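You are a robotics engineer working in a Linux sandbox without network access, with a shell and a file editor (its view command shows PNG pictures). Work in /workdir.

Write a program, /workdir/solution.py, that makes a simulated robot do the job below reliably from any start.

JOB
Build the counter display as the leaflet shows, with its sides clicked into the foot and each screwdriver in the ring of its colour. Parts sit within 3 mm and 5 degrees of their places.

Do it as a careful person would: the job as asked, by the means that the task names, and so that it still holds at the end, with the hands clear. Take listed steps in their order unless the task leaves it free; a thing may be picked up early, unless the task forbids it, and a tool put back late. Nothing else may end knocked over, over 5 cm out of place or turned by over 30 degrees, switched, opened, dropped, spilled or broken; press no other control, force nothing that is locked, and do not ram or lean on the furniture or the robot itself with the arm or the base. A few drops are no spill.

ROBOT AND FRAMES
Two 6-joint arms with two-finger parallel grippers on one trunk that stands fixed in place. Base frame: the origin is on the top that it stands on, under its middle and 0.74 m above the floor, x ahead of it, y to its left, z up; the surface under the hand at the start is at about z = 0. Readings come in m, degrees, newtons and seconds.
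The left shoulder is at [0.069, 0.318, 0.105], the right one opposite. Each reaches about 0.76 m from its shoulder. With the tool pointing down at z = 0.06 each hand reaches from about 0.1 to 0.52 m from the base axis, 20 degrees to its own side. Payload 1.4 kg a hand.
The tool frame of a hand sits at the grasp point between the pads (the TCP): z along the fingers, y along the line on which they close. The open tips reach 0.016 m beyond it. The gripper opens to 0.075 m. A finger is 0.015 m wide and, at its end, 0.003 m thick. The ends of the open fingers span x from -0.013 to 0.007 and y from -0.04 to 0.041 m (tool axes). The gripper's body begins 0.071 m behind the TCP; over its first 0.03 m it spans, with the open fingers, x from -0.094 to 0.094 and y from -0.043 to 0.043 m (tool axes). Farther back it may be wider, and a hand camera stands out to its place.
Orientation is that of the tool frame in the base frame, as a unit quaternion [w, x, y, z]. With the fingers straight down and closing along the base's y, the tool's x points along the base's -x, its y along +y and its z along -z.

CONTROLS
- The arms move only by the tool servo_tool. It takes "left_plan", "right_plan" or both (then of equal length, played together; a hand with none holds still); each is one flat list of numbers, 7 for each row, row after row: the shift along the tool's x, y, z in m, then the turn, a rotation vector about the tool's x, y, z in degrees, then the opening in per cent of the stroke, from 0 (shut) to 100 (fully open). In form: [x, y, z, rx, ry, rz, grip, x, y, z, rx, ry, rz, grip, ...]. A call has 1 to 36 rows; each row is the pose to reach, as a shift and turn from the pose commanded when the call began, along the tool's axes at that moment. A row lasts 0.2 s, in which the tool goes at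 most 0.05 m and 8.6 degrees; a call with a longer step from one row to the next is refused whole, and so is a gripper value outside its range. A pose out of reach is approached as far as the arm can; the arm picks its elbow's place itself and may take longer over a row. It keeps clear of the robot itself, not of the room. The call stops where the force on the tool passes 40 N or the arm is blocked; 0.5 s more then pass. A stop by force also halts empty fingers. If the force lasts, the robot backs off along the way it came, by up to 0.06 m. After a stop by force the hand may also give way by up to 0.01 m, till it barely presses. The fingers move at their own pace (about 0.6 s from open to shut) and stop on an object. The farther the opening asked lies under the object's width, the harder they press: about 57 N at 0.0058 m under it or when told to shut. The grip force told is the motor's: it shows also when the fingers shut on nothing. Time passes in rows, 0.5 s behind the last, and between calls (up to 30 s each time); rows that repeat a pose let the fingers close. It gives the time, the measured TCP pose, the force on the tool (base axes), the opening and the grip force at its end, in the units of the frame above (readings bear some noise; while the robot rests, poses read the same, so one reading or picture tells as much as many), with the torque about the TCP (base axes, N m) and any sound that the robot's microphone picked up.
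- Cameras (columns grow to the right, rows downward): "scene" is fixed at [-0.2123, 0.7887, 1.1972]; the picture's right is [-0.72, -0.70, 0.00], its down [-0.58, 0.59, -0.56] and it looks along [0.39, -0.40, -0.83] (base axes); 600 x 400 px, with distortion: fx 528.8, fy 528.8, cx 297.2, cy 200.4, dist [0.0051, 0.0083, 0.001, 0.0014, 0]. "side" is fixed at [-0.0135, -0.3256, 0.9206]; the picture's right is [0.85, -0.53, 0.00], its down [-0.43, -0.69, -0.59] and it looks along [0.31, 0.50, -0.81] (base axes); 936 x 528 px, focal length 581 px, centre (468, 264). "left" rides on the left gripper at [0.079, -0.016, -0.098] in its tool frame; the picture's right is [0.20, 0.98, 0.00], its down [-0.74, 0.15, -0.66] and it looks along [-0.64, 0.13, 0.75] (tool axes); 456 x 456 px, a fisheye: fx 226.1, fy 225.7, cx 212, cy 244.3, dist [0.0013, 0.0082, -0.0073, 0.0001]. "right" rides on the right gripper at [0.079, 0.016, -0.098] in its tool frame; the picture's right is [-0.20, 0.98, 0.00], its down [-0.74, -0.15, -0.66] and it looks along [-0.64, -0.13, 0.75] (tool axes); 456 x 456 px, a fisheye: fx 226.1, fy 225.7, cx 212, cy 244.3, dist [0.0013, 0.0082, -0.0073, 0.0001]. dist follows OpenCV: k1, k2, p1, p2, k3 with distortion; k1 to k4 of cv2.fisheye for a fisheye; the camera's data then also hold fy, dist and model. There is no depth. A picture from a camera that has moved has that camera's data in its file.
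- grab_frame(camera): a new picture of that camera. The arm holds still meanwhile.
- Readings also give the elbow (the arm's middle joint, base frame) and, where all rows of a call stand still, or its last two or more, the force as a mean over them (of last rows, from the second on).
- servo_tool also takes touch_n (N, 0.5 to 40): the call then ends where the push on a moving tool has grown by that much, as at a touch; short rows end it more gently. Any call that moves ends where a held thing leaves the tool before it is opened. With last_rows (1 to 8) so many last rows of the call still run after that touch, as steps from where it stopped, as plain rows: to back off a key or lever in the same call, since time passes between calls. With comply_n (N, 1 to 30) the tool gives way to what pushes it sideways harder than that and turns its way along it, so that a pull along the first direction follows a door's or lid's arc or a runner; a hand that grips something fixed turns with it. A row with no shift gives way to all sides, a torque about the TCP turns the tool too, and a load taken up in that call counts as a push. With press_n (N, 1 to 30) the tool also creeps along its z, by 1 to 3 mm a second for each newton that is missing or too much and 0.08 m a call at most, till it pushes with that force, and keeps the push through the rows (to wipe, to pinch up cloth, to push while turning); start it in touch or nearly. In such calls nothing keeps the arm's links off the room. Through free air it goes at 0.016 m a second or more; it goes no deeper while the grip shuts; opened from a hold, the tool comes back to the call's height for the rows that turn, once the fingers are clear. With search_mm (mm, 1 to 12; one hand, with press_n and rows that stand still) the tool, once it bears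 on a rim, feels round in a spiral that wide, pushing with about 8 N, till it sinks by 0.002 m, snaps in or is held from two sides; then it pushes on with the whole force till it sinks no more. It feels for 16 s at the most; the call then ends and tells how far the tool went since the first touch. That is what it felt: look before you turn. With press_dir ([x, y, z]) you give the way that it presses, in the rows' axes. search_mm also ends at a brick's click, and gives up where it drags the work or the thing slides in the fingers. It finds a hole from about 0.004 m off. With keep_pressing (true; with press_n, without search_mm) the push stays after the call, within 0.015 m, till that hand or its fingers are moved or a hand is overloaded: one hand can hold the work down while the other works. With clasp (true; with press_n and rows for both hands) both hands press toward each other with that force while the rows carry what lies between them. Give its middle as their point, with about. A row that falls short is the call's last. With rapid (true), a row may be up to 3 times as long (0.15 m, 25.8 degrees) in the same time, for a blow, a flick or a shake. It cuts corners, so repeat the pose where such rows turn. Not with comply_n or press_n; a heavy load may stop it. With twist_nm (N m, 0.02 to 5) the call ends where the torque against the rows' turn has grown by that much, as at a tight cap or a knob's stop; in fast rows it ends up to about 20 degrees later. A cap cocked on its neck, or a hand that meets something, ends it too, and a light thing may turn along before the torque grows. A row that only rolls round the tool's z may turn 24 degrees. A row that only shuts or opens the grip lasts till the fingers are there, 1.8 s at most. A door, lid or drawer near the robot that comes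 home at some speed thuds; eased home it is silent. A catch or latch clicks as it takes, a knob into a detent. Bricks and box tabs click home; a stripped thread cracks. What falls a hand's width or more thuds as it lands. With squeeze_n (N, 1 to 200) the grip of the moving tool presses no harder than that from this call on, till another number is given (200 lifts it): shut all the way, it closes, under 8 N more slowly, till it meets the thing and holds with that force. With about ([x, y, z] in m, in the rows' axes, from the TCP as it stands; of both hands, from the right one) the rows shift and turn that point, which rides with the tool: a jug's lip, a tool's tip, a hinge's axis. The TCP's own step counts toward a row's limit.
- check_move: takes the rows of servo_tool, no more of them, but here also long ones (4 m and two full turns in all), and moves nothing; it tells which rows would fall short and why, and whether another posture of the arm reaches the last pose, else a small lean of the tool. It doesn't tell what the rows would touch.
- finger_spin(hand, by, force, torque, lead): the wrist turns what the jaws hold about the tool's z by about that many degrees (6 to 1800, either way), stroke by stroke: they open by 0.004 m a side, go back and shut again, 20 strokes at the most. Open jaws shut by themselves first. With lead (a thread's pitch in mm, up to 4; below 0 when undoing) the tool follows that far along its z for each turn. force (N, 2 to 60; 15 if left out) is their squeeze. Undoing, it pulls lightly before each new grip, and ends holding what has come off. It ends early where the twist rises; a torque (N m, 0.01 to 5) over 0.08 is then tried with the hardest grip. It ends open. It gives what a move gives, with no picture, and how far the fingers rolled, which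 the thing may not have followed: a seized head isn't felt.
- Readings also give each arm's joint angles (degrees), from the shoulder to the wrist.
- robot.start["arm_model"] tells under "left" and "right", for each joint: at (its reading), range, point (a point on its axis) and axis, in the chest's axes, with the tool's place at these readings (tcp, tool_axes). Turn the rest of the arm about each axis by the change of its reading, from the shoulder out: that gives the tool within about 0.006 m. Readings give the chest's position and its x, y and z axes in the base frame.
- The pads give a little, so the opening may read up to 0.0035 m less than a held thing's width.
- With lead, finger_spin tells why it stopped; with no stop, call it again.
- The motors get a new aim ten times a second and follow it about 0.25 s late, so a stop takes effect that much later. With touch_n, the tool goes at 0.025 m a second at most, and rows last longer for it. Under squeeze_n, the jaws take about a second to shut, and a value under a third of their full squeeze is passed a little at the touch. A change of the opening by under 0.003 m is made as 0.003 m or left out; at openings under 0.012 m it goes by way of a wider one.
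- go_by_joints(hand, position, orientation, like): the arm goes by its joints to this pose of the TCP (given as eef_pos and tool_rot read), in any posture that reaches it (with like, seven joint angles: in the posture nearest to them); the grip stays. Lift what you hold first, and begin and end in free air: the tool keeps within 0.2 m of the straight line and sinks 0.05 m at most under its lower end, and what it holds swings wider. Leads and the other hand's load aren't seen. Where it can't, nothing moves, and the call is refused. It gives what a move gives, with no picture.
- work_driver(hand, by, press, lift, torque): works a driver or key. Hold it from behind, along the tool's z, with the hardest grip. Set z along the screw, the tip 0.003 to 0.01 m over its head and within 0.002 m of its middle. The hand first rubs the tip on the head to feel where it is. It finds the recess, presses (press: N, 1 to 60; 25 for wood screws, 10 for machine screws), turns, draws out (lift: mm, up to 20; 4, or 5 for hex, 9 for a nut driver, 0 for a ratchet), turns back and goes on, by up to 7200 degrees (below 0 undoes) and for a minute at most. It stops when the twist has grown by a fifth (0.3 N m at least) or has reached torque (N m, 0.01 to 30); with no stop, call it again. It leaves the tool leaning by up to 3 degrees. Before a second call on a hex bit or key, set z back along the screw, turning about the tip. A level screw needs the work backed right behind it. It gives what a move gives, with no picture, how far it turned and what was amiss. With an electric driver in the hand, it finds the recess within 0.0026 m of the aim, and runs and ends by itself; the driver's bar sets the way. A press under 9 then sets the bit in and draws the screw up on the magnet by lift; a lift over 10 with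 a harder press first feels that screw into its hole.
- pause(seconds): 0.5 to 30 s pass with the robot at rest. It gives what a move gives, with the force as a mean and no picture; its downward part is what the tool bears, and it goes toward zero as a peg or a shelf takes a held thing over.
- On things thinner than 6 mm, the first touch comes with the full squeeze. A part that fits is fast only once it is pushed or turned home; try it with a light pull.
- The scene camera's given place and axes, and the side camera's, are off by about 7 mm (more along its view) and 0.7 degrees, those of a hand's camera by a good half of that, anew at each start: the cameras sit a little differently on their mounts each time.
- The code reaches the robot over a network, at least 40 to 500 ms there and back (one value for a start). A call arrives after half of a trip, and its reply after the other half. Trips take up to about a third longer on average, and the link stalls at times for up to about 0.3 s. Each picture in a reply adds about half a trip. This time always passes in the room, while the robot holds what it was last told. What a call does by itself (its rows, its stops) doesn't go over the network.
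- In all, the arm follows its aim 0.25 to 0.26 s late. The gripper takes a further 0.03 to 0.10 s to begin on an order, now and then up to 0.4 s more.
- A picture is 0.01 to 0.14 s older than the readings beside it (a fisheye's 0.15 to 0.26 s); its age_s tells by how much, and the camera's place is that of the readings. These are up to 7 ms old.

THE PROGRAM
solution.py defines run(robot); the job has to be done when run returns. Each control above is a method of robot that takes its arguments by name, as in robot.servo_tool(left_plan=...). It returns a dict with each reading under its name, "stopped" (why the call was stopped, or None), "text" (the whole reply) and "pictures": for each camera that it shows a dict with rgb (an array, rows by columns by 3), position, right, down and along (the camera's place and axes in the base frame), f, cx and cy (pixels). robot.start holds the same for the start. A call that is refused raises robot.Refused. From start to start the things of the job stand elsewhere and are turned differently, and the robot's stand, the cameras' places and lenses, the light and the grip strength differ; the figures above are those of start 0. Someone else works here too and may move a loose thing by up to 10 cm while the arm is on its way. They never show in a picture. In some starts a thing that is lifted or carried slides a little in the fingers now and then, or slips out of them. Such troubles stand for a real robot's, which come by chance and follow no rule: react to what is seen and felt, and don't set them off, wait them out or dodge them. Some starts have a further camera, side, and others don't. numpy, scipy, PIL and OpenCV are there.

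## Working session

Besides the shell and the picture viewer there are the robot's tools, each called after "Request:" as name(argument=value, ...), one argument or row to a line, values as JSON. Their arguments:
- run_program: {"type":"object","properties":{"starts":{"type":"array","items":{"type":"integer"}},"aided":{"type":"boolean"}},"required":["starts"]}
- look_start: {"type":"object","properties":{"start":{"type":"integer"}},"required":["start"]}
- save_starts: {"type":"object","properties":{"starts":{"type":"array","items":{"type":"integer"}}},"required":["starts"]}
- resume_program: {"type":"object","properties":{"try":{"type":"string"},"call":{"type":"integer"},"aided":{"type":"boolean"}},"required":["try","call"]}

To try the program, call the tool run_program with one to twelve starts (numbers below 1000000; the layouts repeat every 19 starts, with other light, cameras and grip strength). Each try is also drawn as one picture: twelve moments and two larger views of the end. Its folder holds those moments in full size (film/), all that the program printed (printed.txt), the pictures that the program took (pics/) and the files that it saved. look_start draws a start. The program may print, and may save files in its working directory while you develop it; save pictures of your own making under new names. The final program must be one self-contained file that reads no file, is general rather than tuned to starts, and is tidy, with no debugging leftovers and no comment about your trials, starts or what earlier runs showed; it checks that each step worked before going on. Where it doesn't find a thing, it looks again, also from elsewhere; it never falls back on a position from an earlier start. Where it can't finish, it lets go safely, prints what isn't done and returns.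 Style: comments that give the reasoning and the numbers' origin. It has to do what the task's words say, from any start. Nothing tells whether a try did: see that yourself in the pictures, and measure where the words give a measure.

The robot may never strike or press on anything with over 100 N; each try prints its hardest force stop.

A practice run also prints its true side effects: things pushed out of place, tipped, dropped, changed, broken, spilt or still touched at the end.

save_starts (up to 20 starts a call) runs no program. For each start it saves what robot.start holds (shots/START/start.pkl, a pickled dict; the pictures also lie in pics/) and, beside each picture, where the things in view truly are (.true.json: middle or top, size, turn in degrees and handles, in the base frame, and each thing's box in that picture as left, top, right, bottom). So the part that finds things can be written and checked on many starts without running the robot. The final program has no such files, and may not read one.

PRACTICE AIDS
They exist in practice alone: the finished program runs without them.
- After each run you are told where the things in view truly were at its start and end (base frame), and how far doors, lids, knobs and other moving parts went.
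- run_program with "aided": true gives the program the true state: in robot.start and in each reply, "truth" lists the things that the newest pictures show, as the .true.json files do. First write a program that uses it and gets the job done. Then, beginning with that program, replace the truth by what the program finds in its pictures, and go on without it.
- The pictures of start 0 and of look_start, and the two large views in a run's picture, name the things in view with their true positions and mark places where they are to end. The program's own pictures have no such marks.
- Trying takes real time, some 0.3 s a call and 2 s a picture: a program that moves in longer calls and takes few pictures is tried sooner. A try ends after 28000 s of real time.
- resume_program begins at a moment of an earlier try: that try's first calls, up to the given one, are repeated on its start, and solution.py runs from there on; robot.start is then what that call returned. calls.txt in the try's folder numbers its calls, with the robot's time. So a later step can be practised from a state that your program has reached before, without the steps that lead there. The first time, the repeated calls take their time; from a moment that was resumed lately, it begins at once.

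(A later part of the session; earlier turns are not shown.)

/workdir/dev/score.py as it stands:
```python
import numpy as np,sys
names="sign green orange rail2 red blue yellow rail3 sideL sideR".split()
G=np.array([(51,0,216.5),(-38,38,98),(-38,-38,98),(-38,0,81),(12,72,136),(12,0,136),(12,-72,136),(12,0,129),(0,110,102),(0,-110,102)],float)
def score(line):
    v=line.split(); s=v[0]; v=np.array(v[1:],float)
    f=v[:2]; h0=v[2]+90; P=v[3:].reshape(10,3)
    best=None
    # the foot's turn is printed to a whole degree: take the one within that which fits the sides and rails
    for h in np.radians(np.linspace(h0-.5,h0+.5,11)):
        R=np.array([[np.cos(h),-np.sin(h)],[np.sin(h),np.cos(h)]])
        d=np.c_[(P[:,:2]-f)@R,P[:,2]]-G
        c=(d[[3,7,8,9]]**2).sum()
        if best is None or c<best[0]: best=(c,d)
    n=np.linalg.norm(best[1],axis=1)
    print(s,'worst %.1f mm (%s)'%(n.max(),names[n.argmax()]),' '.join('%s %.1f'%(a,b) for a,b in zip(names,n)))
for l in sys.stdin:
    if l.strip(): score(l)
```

View /workdir/v/a.png

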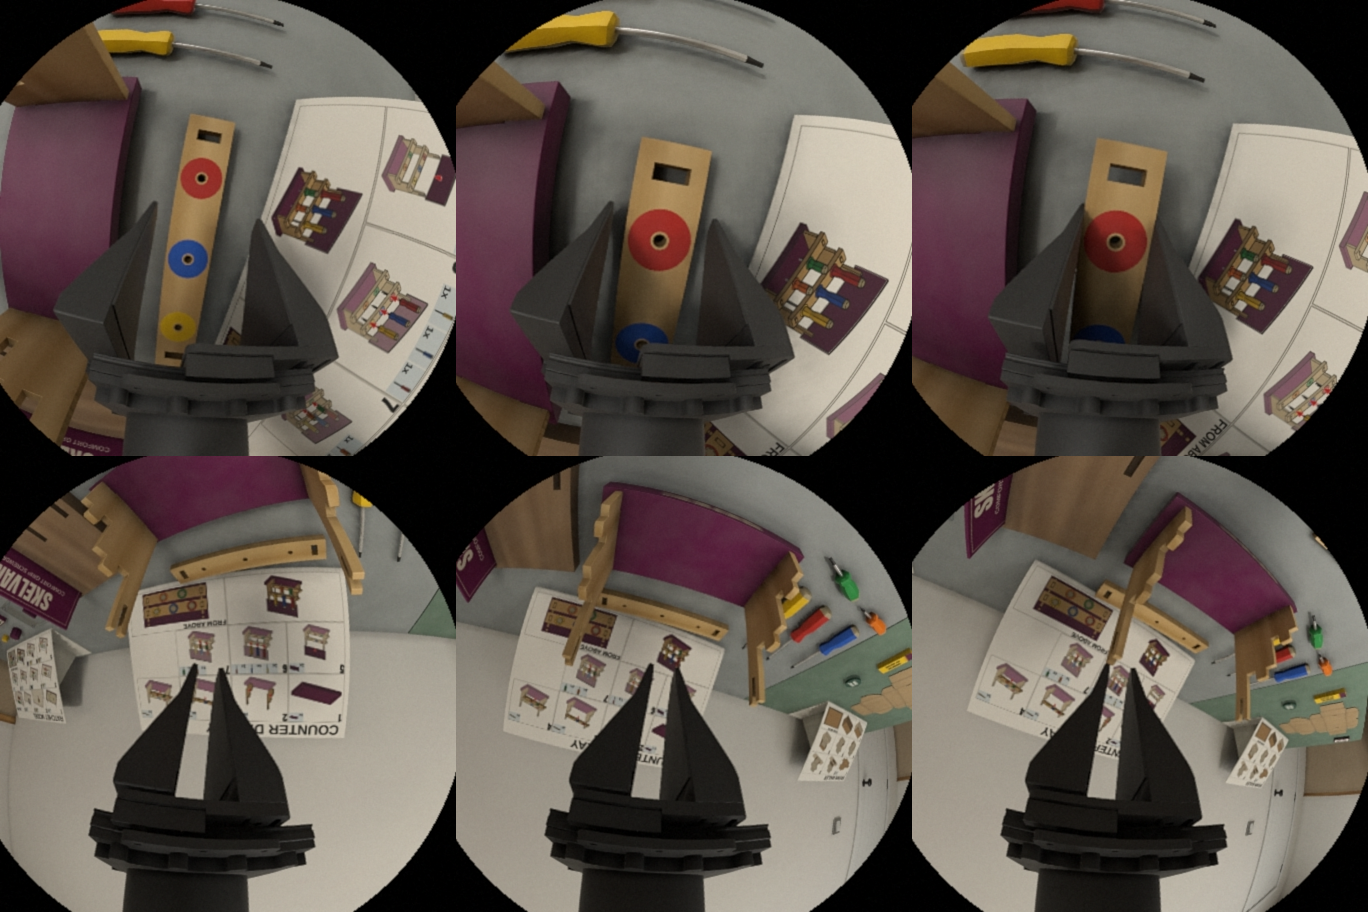

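```bash
cd /workdir; python3 dev/score.py <<'E'
214 338 181 -93 389 179 216 302 220 98 297 146 98 300 183 81 353 253 136 349 181 136 345 109 136 350 181 129 343 291 102 333 71 102
215 359 340 -89 409 340 216 319 379 98 320 303 98 320 340 81 369 413 136 370 341 136 371 268 136 370 340 129 358 450 102 360 230 102
216 313 -57 -85 363 -52 216 271 -22 98 277 -97 98 274 -60 81 318 15 136 323 -55 136 329 -128 136 324 -56 129 304 52 102 322 -167 102
218 309 -50 -82 359 -43 216 265 -16 98 276 -93 98 271 -54 81 310 24 136 321 -47 136 331 -119 136 321 -48 129 295 59 102 324 -159 102
219 295 165 -90 345 164 216 257 203 98 256 127 98 257 165 81 307 236 136 306 165 136 306 92 136 307 165 129 295 275 102 295 55 102
220 319 -48 -72 367 -33 216 271 -24 98 292 -95 98 282 -59 81 309 26 136 330 -44 136 351 -112 136 330 -44 129 285 57 102 352 -153 102
221 336 272 -82 386 278 216 293 304 98 302 230 98 298 267 81 337 346 136 348 275 136 357 204 136 347 274 129 321 381 102 350 163 102
222 326 246 -90 377 246 216 287 285 98 288 209 98 288 247 81 337 319 136 337 247 136 338 176 136 338 247 129 326 356 102 327 136 102
223 351 120 -92 401 118 216 315 158 98 313 82 98 313 121 81 366 191 136 363 120 136 362 48 136 363 119 129 354 230 102 348 10 102
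224 331 259 -95 382 253 216 298 300 98 291 225 98 294 262 81 349 331 136 342 258 136 335 187 136 343 258 129 342 368 102 321 149 102
225 350 343 -94 400 340 216 315 383 98 309 308 98 312 345 81 365 414 136 361 343 136 356 271 136 362 343 129 357 453 102 343 233 102
E
cat dev/debug.py dev/x0.py dev/x23.py dev/lib.py; ls runs/070_start198/*.ck | head -20; cat src/d_planner.py
```

```text
214 worst 1.8 mm (orange) sign 0.6 green 0.7 orange 1.8 rail2 0.3 red 0.7 blue 1.1 yellow 1.8 rail3 0.5 sideL 0.1 sideR 0.1
215 worst 2.1 mm (green) sign 1.2 green 2.1 orange 1.9 rail2 1.1 red 1.6 blue 1.3 yellow 0.6 rail3 1.0 sideL 0.0 sideR 0.0
216 worst 2.2 mm (blue) sign 1.3 green 1.0 orange 1.6 rail2 1.1 red 1.3 blue 2.2 yellow 1.9 rail3 1.0 sideL 0.6 sideR 0.4
218 worst 1.9 mm (green) sign 0.8 green 1.9 orange 0.5 rail2 1.0 red 1.8 blue 1.4 yellow 1.1 rail3 0.4 sideL 0.4 sideR 0.6
219 worst 1.5 mm (sign) sign 1.5 green 0.0 orange 1.0 rail2 0.0 red 1.0 blue 1.0 yellow 1.4 rail3 0.0 sideL 0.0 sideR 0.0
220 worst 2.4 mm (orange) sign 0.9 green 0.8 orange 2.4 rail2 0.9 red 1.8 blue 0.6 yellow 1.6 rail3 0.6 sideL 0.8 sideR 0.3
221 worst 1.8 mm (yellow) sign 1.1 green 0.7 orange 1.5 rail2 0.3 red 1.7 blue 1.4 yellow 1.8 rail3 1.0 sideL 0.5 sideR 0.5
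222 worst 2.0 mm (yellow) sign 0.5 green 1.4 orange 1.1 rail2 1.1 red 1.2 blue 1.4 yellow 2.0 rail3 1.0 sideL 0.4 sideR 0.6
223 worst 1.5 mm (orange) sign 1.2 green 1.4 orange 1.5 rail2 0.1 red 1.2 blue 0.3 yellow 1.1 rail3 0.7 sideL 0.1 sideR 0.1
224 worst 1.6 mm (red) sign 1.3 green 1.3 orange 1.4 rail2 1.0 red 1.6 blue 1.0 yellow 1.4 rail3 0.1 sideL 0.8 sideR 0.6
225 worst 1.6 mm (yellow) sign 1.0 green 0.6 orange 0.9 rail2 0.4 red 1.5 blue 1.2 yellow 1.6 rail3 0.8 sideL 0.2 sideR 0.2


# ---- development only ----
import pickle, time, sys
np.set_printoptions(precision=2, suppress=True, linewidth=200)
import builtins
def print(*a, **k):
    t = ' '.join(map(str, a))
    with open('log.txt', 'a') as f: f.write(t + '\n')
    if not t.startswith((' ', 'checkpoint', 'INSTALL')): builtins.print(f'[{COUNT[0]}]', t[:170])
def mmdeg(T): return to_step(T) * [1e3, 1e3, 1e3, 57.3, 57.3, 57.3]
def draw(picture, sights, scale=2, gamma=.8):
    im = (255 * (picture.data['rgb'] / 255.) ** gamma).astype('uint8')[..., ::-1]
    im = cv2.resize(im, None, fx=scale, fy=scale, interpolation=cv2.INTER_CUBIC)
    eye = picture.camera.place()
    for s in sights:
        px, _ = s.project(eye)
        ok = (np.abs(((s.found - px) * s.normals).sum(1)) < 1.2) & (s.clear > .2)
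        for p, o in zip(px, ok):
            q = ((p + .5) * scale - 1).round().astype(int)
            if 0 <= q[0] < im.shape[1] - 1 and 0 <= q[1] < im.shape[0] - 1: im[q[1]:q[1] + 2, q[0]:q[0] + 2] = (0, 255, 0) if o else (0, 0, 255)
    return im
def short(n): return n.replace('-hole rail', '').replace(' driver', '').replace(' side', '')
_look, _snap, _play = Worker.look, Worker.snap, Worker.play
COUNT = [0, 0]
def snap(self, name):
    COUNT[1] += 1
    return _snap(self, name)
def look(self, name, picture=None, ignore=()):
    picture = picture or self.snap(name)
    before = picture.camera.place(); saved = self.world.save()
    out = _look(self, name, picture, ignore)
    COUNT[0] += 1
    print(f'  look {COUNT[0]} {name} c{COUNT[1]} t{LAST[0]["time"]:.0f}', mmdeg(inverse(before) @ picture.camera.place()).round(1),
          ' '.join(f'{short(t.name)}:{s.support:.2f}/{s.worth.sum():.0f}' for t, s in out[1].items()), flush=True)
    if SAVE:
        cv2.imwrite(f'look{COUNT[0]:03d}.jpg', draw(picture, out[1].values()), [cv2.IMWRITE_JPEG_QUALITY, 88])
        plain = ([{k: (('node', self.world.nodes.index(v)) if isinstance(v, Node) else v) for k, v in d.items() if k not in ('world', 'shape', 'tried')} for d in saved[0]], saved[1].astype('float32'))
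        pickle.dump((name, picture.data, plain), open(f'look{COUNT[0]:03d}.pkl', 'wb'))
    return out
LAST = [{'time': 0}]
class Spy:
    def __init__(s, robot): s.robot, s.start, s.Refused = robot, robot.start, robot.Refused
    def grab_frame(s, **k): return s.robot.grab_frame(**k)
    def servo_tool(s, **k):
        COUNT[1] += 1
        r = LAST[0] = s.robot.servo_tool(**k); h = list(k)[0][:-5]
        if r['stopped'] or r.get('heard'): print('   call', COUNT[1], r['stopped'], r.get('heard'), 'F', r[h + '_force'], 'w', r[h + '_width'])
        if 'out of reach' in r['text']: print('   SHORT', COUNT[1], len(k[h + '_plan']) // 7, r['text'].split('as far as the arm can:')[1].split('\n')[0])
        return r
_init = Worker.__init__
def init(self, robot):
    if hasattr(robot, 'Refused'): pickle.dump(dict(robot.start), open('start.pkl', 'wb'))
    _init(self, Spy(robot) if hasattr(robot, 'Refused') else robot)
Worker.__init__ = init
def force(arm): return np.array(LAST[0][arm.name + '_force'])
_find = World.find
def find(self, picture, thing, low, high, mark=0):
    out = _find(self, picture, thing, low, high, mark)
    if out > mark: print('     found', short(thing.name), round(out, 2), (thing.place()[:3, 3] * 1e3).round())
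    return out
World.find = find
Worker.look, Worker.snap = look, snap
SAVE = True
def show(self):
    for t in self.things.values():
        if t.pose is None: print('  ', t.name, 'MISSING'); continue
        p = t.place(); J = adjoint(inverse(p)) @ t.slope(); sd = np.sqrt(np.diag(J @ self.world.cover @ J.T)) * [1e3, 1e3, 1e3, 57, 57, 57]
        print('  ', short(t.name), (p[:3, 3] * 1e3).round(0), round(float(heading(-p[:3, 2] if t.name in DRIVERS else p[:3, 0]))), sd.round(1))
    for a in self.arms.values(): print('  ', a.name, np.degrees(a.errors[:12]), a.errors[12:] * [1e3, 1e3, 1e3, 57, 57, 57])
def checkpoint(self, name):
    saved = self.world.save()
    plain = ([{k: (('node', self.world.nodes.index(v)) if isinstance(v, Node) else v) for k, v in d.items() if k not in ('world', 'shape', 'tried')} for d in saved[0]], saved[1])
    pickle.dump((plain, self.grips, self.world.breadth), open(name + '.ck', 'wb')); print('checkpoint', name, 'call', COUNT[1], 'time', LAST[0]['time'])
def revive(world, plain):
    world.restore(([{k: (world.nodes[v[1]] if isinstance(v, tuple) and v[0] == 'node' else v) for k, v in d.items()} for d in plain[0]], plain[1].astype(float)))
def resume(cls, robot, run, name):
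    import glob
    d = sorted(glob.glob(f'/workdir/runs/{run}*'), key=len)[0]
    class R: pass
    r = R(); r.start = pickle.load(open(f'{d}/start.pkl', 'rb'))
    self = cls(r); self.robot = Spy(robot); pickle.dump(r.start, open('start.pkl', 'wb'))
    plain, self.grips, self.world.breadth = pickle.load(open(f'{d}/{name}.ck', 'rb')); revive(self.world, plain)
    return self
def wrapm(cls, name, before=None, after=None):
    old = getattr(cls, name)
    def new(self, *a, **k):
        if before: before(self, *a)
        out = old(self, *a, **k)
        if after: after(self, out, *a)
        return out
    new.__name__ = name; setattr(cls, name, new)
def holdtext(h): return f'at {(h[:3,3]*1e3).round(0)} z {h[:3,2]} x {h[:3,0]}'
wrapm(Planner, 'pick', None, lambda s, o: print(' PICK', s.thing.name, o[0].name, holdtext(o[1])))
wrapm(Planner, 'meeting', None, lambda s, o, *a: print(' MEET', o[0].round(), holdtext(o[1])))
wrapm(Handler, 'lay_down', lambda s, t, sp, h: print(' LAY', t.name, sp[:3, 3]))
wrapm(Handler, 'search', lambda s, t: print(' SEARCH', t.name))
def _cl(s, o, arm, t, hold, holds): s.hold0 = hold; print('   clamp w', arm.width, mmdeg(t.pose @ hold).round(1))
wrapm(Handler, 'clamp', None, _cl)
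wrapm(Handler, 'inspect', None, lambda s, o, arm, *a: print('     in hand w', arm.width, mmdeg(s.held(arm).pose @ getattr(s, 'hold0', inverse(s.held(arm).pose))).round(1)))
wrapm(World, 'refit', None, lambda s, o, S, *a: o and print('     refit', S[0].thing.name))
SEAT = [None]
def seattext(): return str((SEAT[0].offsets() * 1e3).ravel().round(1)) + ' rot ' + str(mmdeg(inverse(SEAT[0].goal) @ inverse(SEAT[0].base.place()) @ SEAT[0].part.place())[3:].round(1))
wrapm(Builder, 'insert', lambda s, seat: SEAT.__setitem__(0, seat))
def _in(s, seat): SEAT[0] = seat; print('INSTALL', seat.part.name, 't', LAST[0]['time'], 'call', COUNT[1])
def _done(s, o, seat): print(' DONE', seat.part.name, seattext()); checkpoint(s, short(seat.part.name))
wrapm(Builder, 'install', _in, _done)
wrapm(Worker, 'bear', None, lambda s, o, arm, tool, *f: SEAT[0] and SEAT[0].part.pose is not None and print('     bear', f, seattext(), 'F', force(arm)))
wrapm(Builder, 'face_front', None, lambda s, o: (show(s), checkpoint(s, 'front')))
wrapm(Builder, 'post', None, lambda s, o, seat: checkpoint(s, short(seat.part.name) + '_above'))
wrapm(Builder, 'sight_in', None, lambda s, o, seat: print('     seen', seattext()))
wrapm(Builder, 'confirm', None, lambda s, o, seat, *a: print('     confirm', seattext()))
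wrapm(Builder, 'press', lambda s, *a: print(' PRESS', a[1]))
wrapm(Builder, 'review', lambda s: print(' REVIEW'), lambda s, o: print(' REVIEWED sign', (s.seats[4].offsets() * 1e3).ravel().round(1), [short(t.part.name) for t in s.seats if not t.done]))
wrapm(Builder, 'release', lambda s, seat: checkpoint(s, short(seat.part.name) + '_in'))
wrapm(World, 'find_near', None, lambda s, o, p, t, *a: o and t.name == 'foot' and print(' FOOT MOVED'))
wrapm(Builder, 'slide', lambda s, way: print(' SLIDE', [(*(p[:2,3]*1e3).round().tolist(), round(heading(p[:3,0]))) for p in way[[0,3,-4,-1]]]), lambda s, o, way: print(' SLID', s.things['foot'].place()[:2,3]*1e3, heading(s.things['foot'].place()[:3,0])))
wrapm(Handler, 'examine', None, lambda s, o, arms, t, *a: t.name == 'foot' and print('     foot', t.place()[:2,3]*1e3, heading(t.place()[:3,0]).round(1), 'w', arms[0].width))
wrapm(Builder, 'drag', None, lambda s, o, arm, pose, hold: print('     drag', mmdeg(inverse(pose) @ arm.place() @ inverse(hold)).round(1), round(s.friction, 1), force(arm)))
wrapm(Builder, 'outlook', None, lambda s, o, *a: print(' OUTLOOK', round(o, 2)))
wrapm(Builder, 'set_foot', None, lambda s, o: checkpoint(s, 'foot'))

_glide = Worker.glide
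def glide(self, arm, reads, slack, onward=False):
    far, turned = gap(np.array([arm.aim, *reads[:-1]]), np.array(reads)); way = np.maximum(far, 0.003 * turned).sum()
    q0, aim0, rec = arm.read_joints, arm.aim, []
    def spy(a, r, *b, **k):
        _play(self, a, r, *b, **k); rec.append((arm.read, arm.read_joints, force(arm)))
    self.play = spy
    try: _glide(self, arm, reads, slack, onward)
    finally:
        del self.play
        if rec:
            with open('glide.txt', 'a') as f:
                f.write(' '.join(f'{v:.2f}' for v in [COUNT[1], arm.name == 'right', way * 1e3, slack * 1e3, len(rec) - 1, *((rec[0][0] - reads[-1])[:3, 3] * 1e3), *q0, *solve_joints(arm.base, aim0)[0], *solve_joints(arm.base, reads[-1])[0], *rec[0][1], *rec[0][2], *gap(arm.command, arm.read) * np.array([1e3, 1])]) + '\n')
Worker.glide = glide

def run(robot):
    self = resume(Builder, robot, '068_start179', 'green')
    for seat in self.seats:
        seat.done = True; seat.goal = seat.goals[gap(seat.goals, seat.part.pose)[1].argmin()]
    self.seats[4].arm = self.arms['right']
    print(self.insist(self.review) and self.install_all()); self.insist(self.put_down); self.insist(self.withdraw)
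import time,glob,pickle,json,sys,os
src=''.join(open(f).read()+'\n\n' for f in sorted(glob.glob('/workdir/src/*.py')))
open('/tmp/sol_all.py','w').write(src)
exec(compile(src,'/tmp/sol_all.py','exec'))
np.set_printoptions(precision=2,suppress=True,linewidth=170)
def start(s): return pickle.load(open(f'/workdir/shots/{s}/start.pkl','rb'))
def truth(s):
    out=[]
    for k in (s,(s+19)%38):
        for f in sorted(glob.glob(f'/workdir/shots/{k}/pics/*.true.json')):
            if k!=s and False: continue
            for t in json.load(open(f))['things']:
                if not any(o['name']==t['name'] and np.abs(np.subtract(o['centre'],t['centre'])).max()<.02 for o in out): out.append(t)
        break
    return out
def true_poses(tr):
    P={};sides=[]
    for t in tr:
        n=t['name'];c=np.array(t['centre']);y=t['yaw']
        if n=='display foot': P['foot']=shift(c[0],c[1],0)@turn(2,y+90)
        elif n.endswith('rail'): P[n]=shift(c[0],c[1],c[2]-.007)@turn(2,y+90)
        elif n=='slotted panel rest': P['rest']=shift(c[0],c[1],0)@turn(2,y+90)
        elif n=='display sign': P['sign']=shift(c[0],c[1],c[2]-.055)@turn(2,y+90)
        elif n=='stepped display side': sides.append(shift(c[0],c[1],c[2]-.076)@turn(2,y+90))
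        elif n.endswith('screwdriver') and n.split()[0]+' driver' in DRIVERS and t['size'][2] in (.096,.2):
            st='stubby' in n
            # tip heading = yaw-90
            P[n.split()[0]+' driver']=shift(c[0],c[1],.0125)@turn(2,y-90)@turn(1,-90)@shift(z=-.008 if st else 0)
    sides.sort(key=lambda p:-p[1,3])
    for n,p in zip(('first side','second side'),sides): P[n]=p
    return P
def draw(picture,sights,scale=2,gamma=.8):
    im=(255*(picture.data['rgb']/255.)**gamma).astype('uint8')[...,::-1]
    im=cv2.resize(im,None,fx=scale,fy=scale,interpolation=cv2.INTER_CUBIC)
    eye=picture.camera.place()
    for s in sights:
        px,_=s.project(eye)
        ok=np.ones(len(px),bool)
        if hasattr(s,'found'): ok=(np.abs(((s.found-px)*s.normals).sum(1))<1.2)&(s.clear>.2)
        for p,o in zip(px,ok):
            q=((p+.5)*scale-.5).round().astype(int)
            if 0<=q[0]<im.shape[1] and 0<=q[1]<im.shape[0]: im[q[1],q[0]]=(0,255,0) if o else (0,0,255); 
            if scale>=2 and 0<=q[0]<im.shape[1]-1 and 0<=q[1]<im.shape[0]-1: im[q[1]:q[1]+2,q[0]:q[0]+2]=im[q[1],q[0]]
    return im
def tile(ims,cols,out):
    h=max(i.shape[0] for i in ims);w=max(i.shape[1] for i in ims)
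    o=[np.pad(i,((0,h-i.shape[0]),(0,w-i.shape[1]),(0,0))) for i in ims]
    while len(o)%cols:o.append(o[0]*0)
    cv2.imwrite(out,np.vstack([np.hstack(o[i:i+cols]) for i in range(0,len(o),cols)]))
def truth(s):
    out=[]
    for k in (s%19,s%19+19):
        for f in sorted(glob.glob(f'/workdir/shots/{k}/pics/*.true.json')):
            for t in json.load(open(f))['things']:
                if not any(o['name']==t['name'] and np.abs(np.subtract(o['centre'],t['centre'])).max()<.03 for o in out): out.append(t)
    return out
def revive(world, plain):
    world.restore(([{k: (world.nodes[v[1]] if isinstance(v, tuple) and v[0] == 'node' else v) for k, v in d.items()} for d in plain[0]], plain[1].astype(float)))
def mmdeg(T): return to_step(T) * [1e3, 1e3, 1e3, 57.3, 57.3, 57.3]
class Fake:
    def __init__(s,st): s.start=st
def rundir(run): return sorted(glob.glob('/workdir/runs/'+run+'*'),key=len)[0]
def load_look(run,k,w=None):
    d=rundir(run);s0=int(d.split('start')[1].split('_')[0])%38
    w=w or Builder(Fake(pickle.load(open(d+'/start.pkl','rb')) if os.path.exists(d+'/start.pkl') else start(s0)))
    name,data,plain=pickle.load(open(f'{d}/look{k:03d}.pkl','rb'));revive(w.world,plain)
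    pic=Picture(w.world.cameras[name],data);pic.balance(pic.camera.place())
    return w,name,pic
def _follow(self, read):
    self.read = read; self.read_joints = solve_joints(self.base, read)[0]; self.aim = read
Arm.follow = _follow
def load_ck(run,name):
    d=rundir(run);w=Builder(Fake(pickle.load(open(d+'/start.pkl','rb'))))
    plain,w.grips,w.world.breadth=pickle.load(open(f'{d}/{name}.ck','rb'));revive(w.world,plain)
    return w
runs/070_start198/blue.ck
runs/070_start198/blue_above.ck
runs/070_start198/blue_in.ck
runs/070_start198/first.ck
runs/070_start198/first_above.ck
runs/070_start198/first_in.ck
runs/070_start198/foot.ck
runs/070_start198/front.ck
runs/070_start198/green.ck
runs/070_start198/green_above.ck
runs/070_start198/green_in.ck
runs/070_start198/orange.ck
runs/070_start198/orange_above.ck
runs/070_start198/orange_in.ck
runs/070_start198/red.ck
runs/070_start198/red_above.ck
runs/070_start198/red_in.ck
runs/070_start198/second.ck
runs/070_start198/second_above.ck
runs/070_start198/second_in.ck
# ---------------------------------------------------------------------------------------------
# Keeping clear of the room
# ---------------------------------------------------------------------------------------------

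FAR = 0.03            # clearances beyond this don't matter
TRAVEL_GAP = 0.02     # the arm trails its aim and cuts corners by a centimetre or so
JOINT_REACH = np.array([0.35, 0.4, 0.35, 0.25, 0.17, 0.1]) * np.pi / 180   # m that the hand sweeps per degree
# Turret, upper arm and forearm as boxes (middle, half size). The robot keeps the hand's flanks farther
# from them than their size needs; check_move refuses about where these two spheres would touch.
OWN_LINKS = np.array([[(5, 0, -35), (45, 42, 70)], [(0, 0, 130), (35, 40, 150)], [(90, 0, 50), (110, 30, 40)]]) * MM
FLANKS = np.array([(-20, -87, -60, 18), (-20, 87, -60, 18)]) * MM


def fixtures(world, berth):
    """Boxes round the trunk, which is slimmest over its base, and over the neighbouring work, which
    is not looked at: its parts are under 65 mm high and its leaflets stand in line with ours."""
    room = Shape()
    for front, side, low, high in ((50, 55, 0, 70), (38, 38, 70, 200), (50, 55, 200, 900)):
        room.box((-400, -side - berth / MM, low), (front + berth / MM, side + berth / MM, high))
    room.box((700, -1500, 0), (900, 1500, 900))
    for y in (-300, 300):
        room.box((24, y - 100, 0), (96, y + 100, 8))
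        room.box((25, y - 35, 0), (95, y + 35, 140))
    for near, far, height in ((world.breadth[0] / MM - 45, -1500, 65), (world.breadth[1] / MM + 130, 1500, 40)):
        room.box((130, near, 0), (700, far, height))
        room.box((540, near, 0), (700, far, 280))
    return gather([(np.eye(4), room.boxes, 0)])


class Space:
    """The free room for one arm with the given opening. `load` is a thing and its pose in the hand.
    The other arm counts as it stands or at `other_joints`; it and the trunk count `berth` wider."""

    def __init__(self, world, arm, width, load=None, ignore=(), others=True, other_joints=None, berth=0.0):
        self.world, self.arm = world, arm
        self.spheres = arm_spheres(width)
        camera = arm.camera.pose @ shift(z=-0.012)
        self.spheres[-1] = np.vstack([self.spheres[-1], [*camera[:3, 3], 0.022]])
        if load:
            # It may have turned in the pads by 3 degrees. The sign, held off its middle, may droop by 7.
            skin, sway = carry(load[1], load[0].shape.skin()), np.radians(7 if load[0].name == "sign" else 3)
            self.spheres[-1] = np.vstack([self.spheres[-1], np.c_[skin, sway * np.linalg.norm(skin, axis=1)]])
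        boxes = [fixtures(world, berth), *(gather([(t.place(), t.shape.boxes, 0)]) for t in world.known()
                                    if not t.rides(arm) and t not in ignore)]
        for other in world.arms.values():
            if other is not arm:   # the robot keeps a hand about 65 mm from the other arm's base axis
                boxes.append((other.base[None], np.array([[0.068, 0.068, 0.105]]) + berth))
            if other is not arm and others:
                joints = other.read_joints if other_joints is None else other_joints
                lens = other.tool(joints) @ other.camera.pose @ shift(z=-0.012)
                poses, half = join(other.boxes(joints), (lens[None], np.full((1, 3), 0.025)))
                boxes.append((poses, half + berth))
        self.poses, self.half = join(*boxes)
        self.local = inverse(self.poses)
        self.bounds = (np.abs(self.poses[:, :3, :3]) @ self.half[..., None])[..., 0] + FAR
        self.signs = [part for part in world.members(world.things["foot"]) if part.name == "sign" and part not in ignore]

    def clearance(self, joints, low=False):
        """The least distance to anything for each posture of a stack. A low hand may skim the table."""
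        links = self.arm.links(joints)
        points = np.concatenate([carry(pose, spheres[:, :3]) for pose, spheres in zip(links[1:], self.spheres)], 1)
        radii = np.concatenate(self.spheres)[:, 3]
        out = np.minimum((points[..., 2] - radii).min(1) * (20 if low else 1), FAR)
        hand = np.vstack([self.spheres[-1], FLANKS])
        for link, (middle, half) in zip(links, OWN_LINKS):
            own = box_distance(carry(inverse(link) @ links[-1], hand[:, :3]) - middle, half) - hand[:, 3]
            out = np.minimum(out, own.min(1))
        # The wrist's corners stand up to 15 mm out of its spheres, and the lightest touch slides the
        # sign along its forks. So the first 22 mm beyond its ends count only as a fifth.
        for sign in self.signs:
            (middle, half), local = sign.shape.boxes[0], carry(inverse(sign.place()), points)
            true, longer = (box_distance(local - middle, half + [0, more, 0]) - radii for more in (0, 0.018))
            out = np.minimum(out, np.maximum(longer, true / 5).min(1))
        return np.minimum(out, self.distance(points, radii))

    def distance(self, points, radii):
        """The least distance to the room's boxes for each set of spheres in a stack."""
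        out = np.full(len(points), FAR)
        least, most = (points - radii[:, None]).min(1), (points + radii[:, None]).max(1)
        middles = self.poses[:, None, :3, 3]
        near = ((least < middles + self.bounds[:, None]) & (most > middles - self.bounds[:, None])).all(-1)
        for k in np.flatnonzero(near.any(1)):
            distance = box_distance(carry(self.local[k], points[near[k]]), self.half[k]) - radii
            out[near[k]] = np.minimum(out[near[k]], distance.min(1))
        return out

    def rate(self, *stages, need=0.003):
        """How safely the hand can take true poses: up to 1, and under 0 where it can't. Each stage
        is a stack, and the worst stage counts."""
        out = np.ones(len(stages[0]))
        for tools in stages:
            for part in np.array_split(np.flatnonzero(out > 0), len(out) // 400 + 1):
                if len(part):
                    joints, room = self.arm.solve(tools[part])
                    out[part] = np.minimum(out[part], (room - 2) / 10)
                    joints, part = joints[out[part] > 0], part[out[part] > 0]
                if len(part):
                    out[part] = np.minimum(out[part], (self.clearance(joints, low=True) - need) / 0.008)
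        return out

    def route(self, start, goal):
        """Postures from start to goal with free straight joint moves between them. Two trees of
        such moves grow from the ends till they meet; then the way is pulled taut."""
        ends, rng = np.array([start, goal]), self.world.rng
        gaps, room, gain = self.clearance(ends), min(self.arm.room(ends).min() - 1, 3), 0.12

        def length(steps):
            return np.linalg.norm(steps * JOINT_REACH, axis=-1)

        def advance(a, b):
            """The postures from a toward b, as far as they are free, and whether that is all the way.
            Near its ends, a way only has to gain room step by step."""
            line = np.linspace(a, b, int(length(b - a) / 0.012) + 2)[1:]
            wanted = np.minimum((gaps - 0.002 + gain * length(line[:, None] - ends)).min(1), TRAVEL_GAP)
            free = np.logical_and.accumulate((self.clearance(line) > wanted) & (self.arm.room(line) > room))
            return line[free], free[-1]

        def grow(tree, target):
            """Each tree holds its postures, and for each the way to it from the root."""
            nodes, ways = tree
            near = length(np.array(nodes) - target).argmin()
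            line, reached = advance(nodes[near], target)
            for node in line[::-1][::5][::-1]:
                nodes.append(node)
                ways.append([*ways[near], node])
            return reached

        trees = [([end], [[end]]) for end in ends]
        for k in range(4000):
            gain = 0.12 if k < 1000 else 0.04
            own, other = trees[k % 2], trees[1 - k % 2]
            if k:
                about = own[0][rng.integers(len(own[0]))] if rng.uniform() < 0.5 else start + rng.uniform() * (goal - start)
                grow(own, about + rng.normal(size=6) * rng.choice([0.3, 1, 1.6]) * [20, 20, 20, 25, 25, 35])
            if grow(other, own[0][-1]):
                way = trees[0][1][-1] + trees[1][1][-1][-2::-1]
                break
        else:
            raise Trouble(f"no free way for the {self.arm.name} arm")
        for _ in range(100 * (len(way) > 2)):
            i, j = np.sort(rng.choice(len(way) - 1, 2, replace=False)) if len(way) > 2 else (0, 0)
            a, b = (way[n] + rng.choice([out, rng.uniform()]) * (way[n + 1] - way[n]) for n, out in ((i, 0), (j, 1)))
            shorter = [*way[:i + 1], a, b, *way[j + 1:]]
            shorter = [shorter[0], *(q for p, q in zip(shorter, shorter[1:]) if length(q - p) > 1e-9)]
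            # Each corner costs a stop, which is worth about 50 mm of way.
            if (length(np.diff(shorter, axis=0)) + 0.05).sum() < (length(np.diff(way, axis=0)) + 0.05).sum() and advance(a, b)[1]:
                way = shorter
        return way
```

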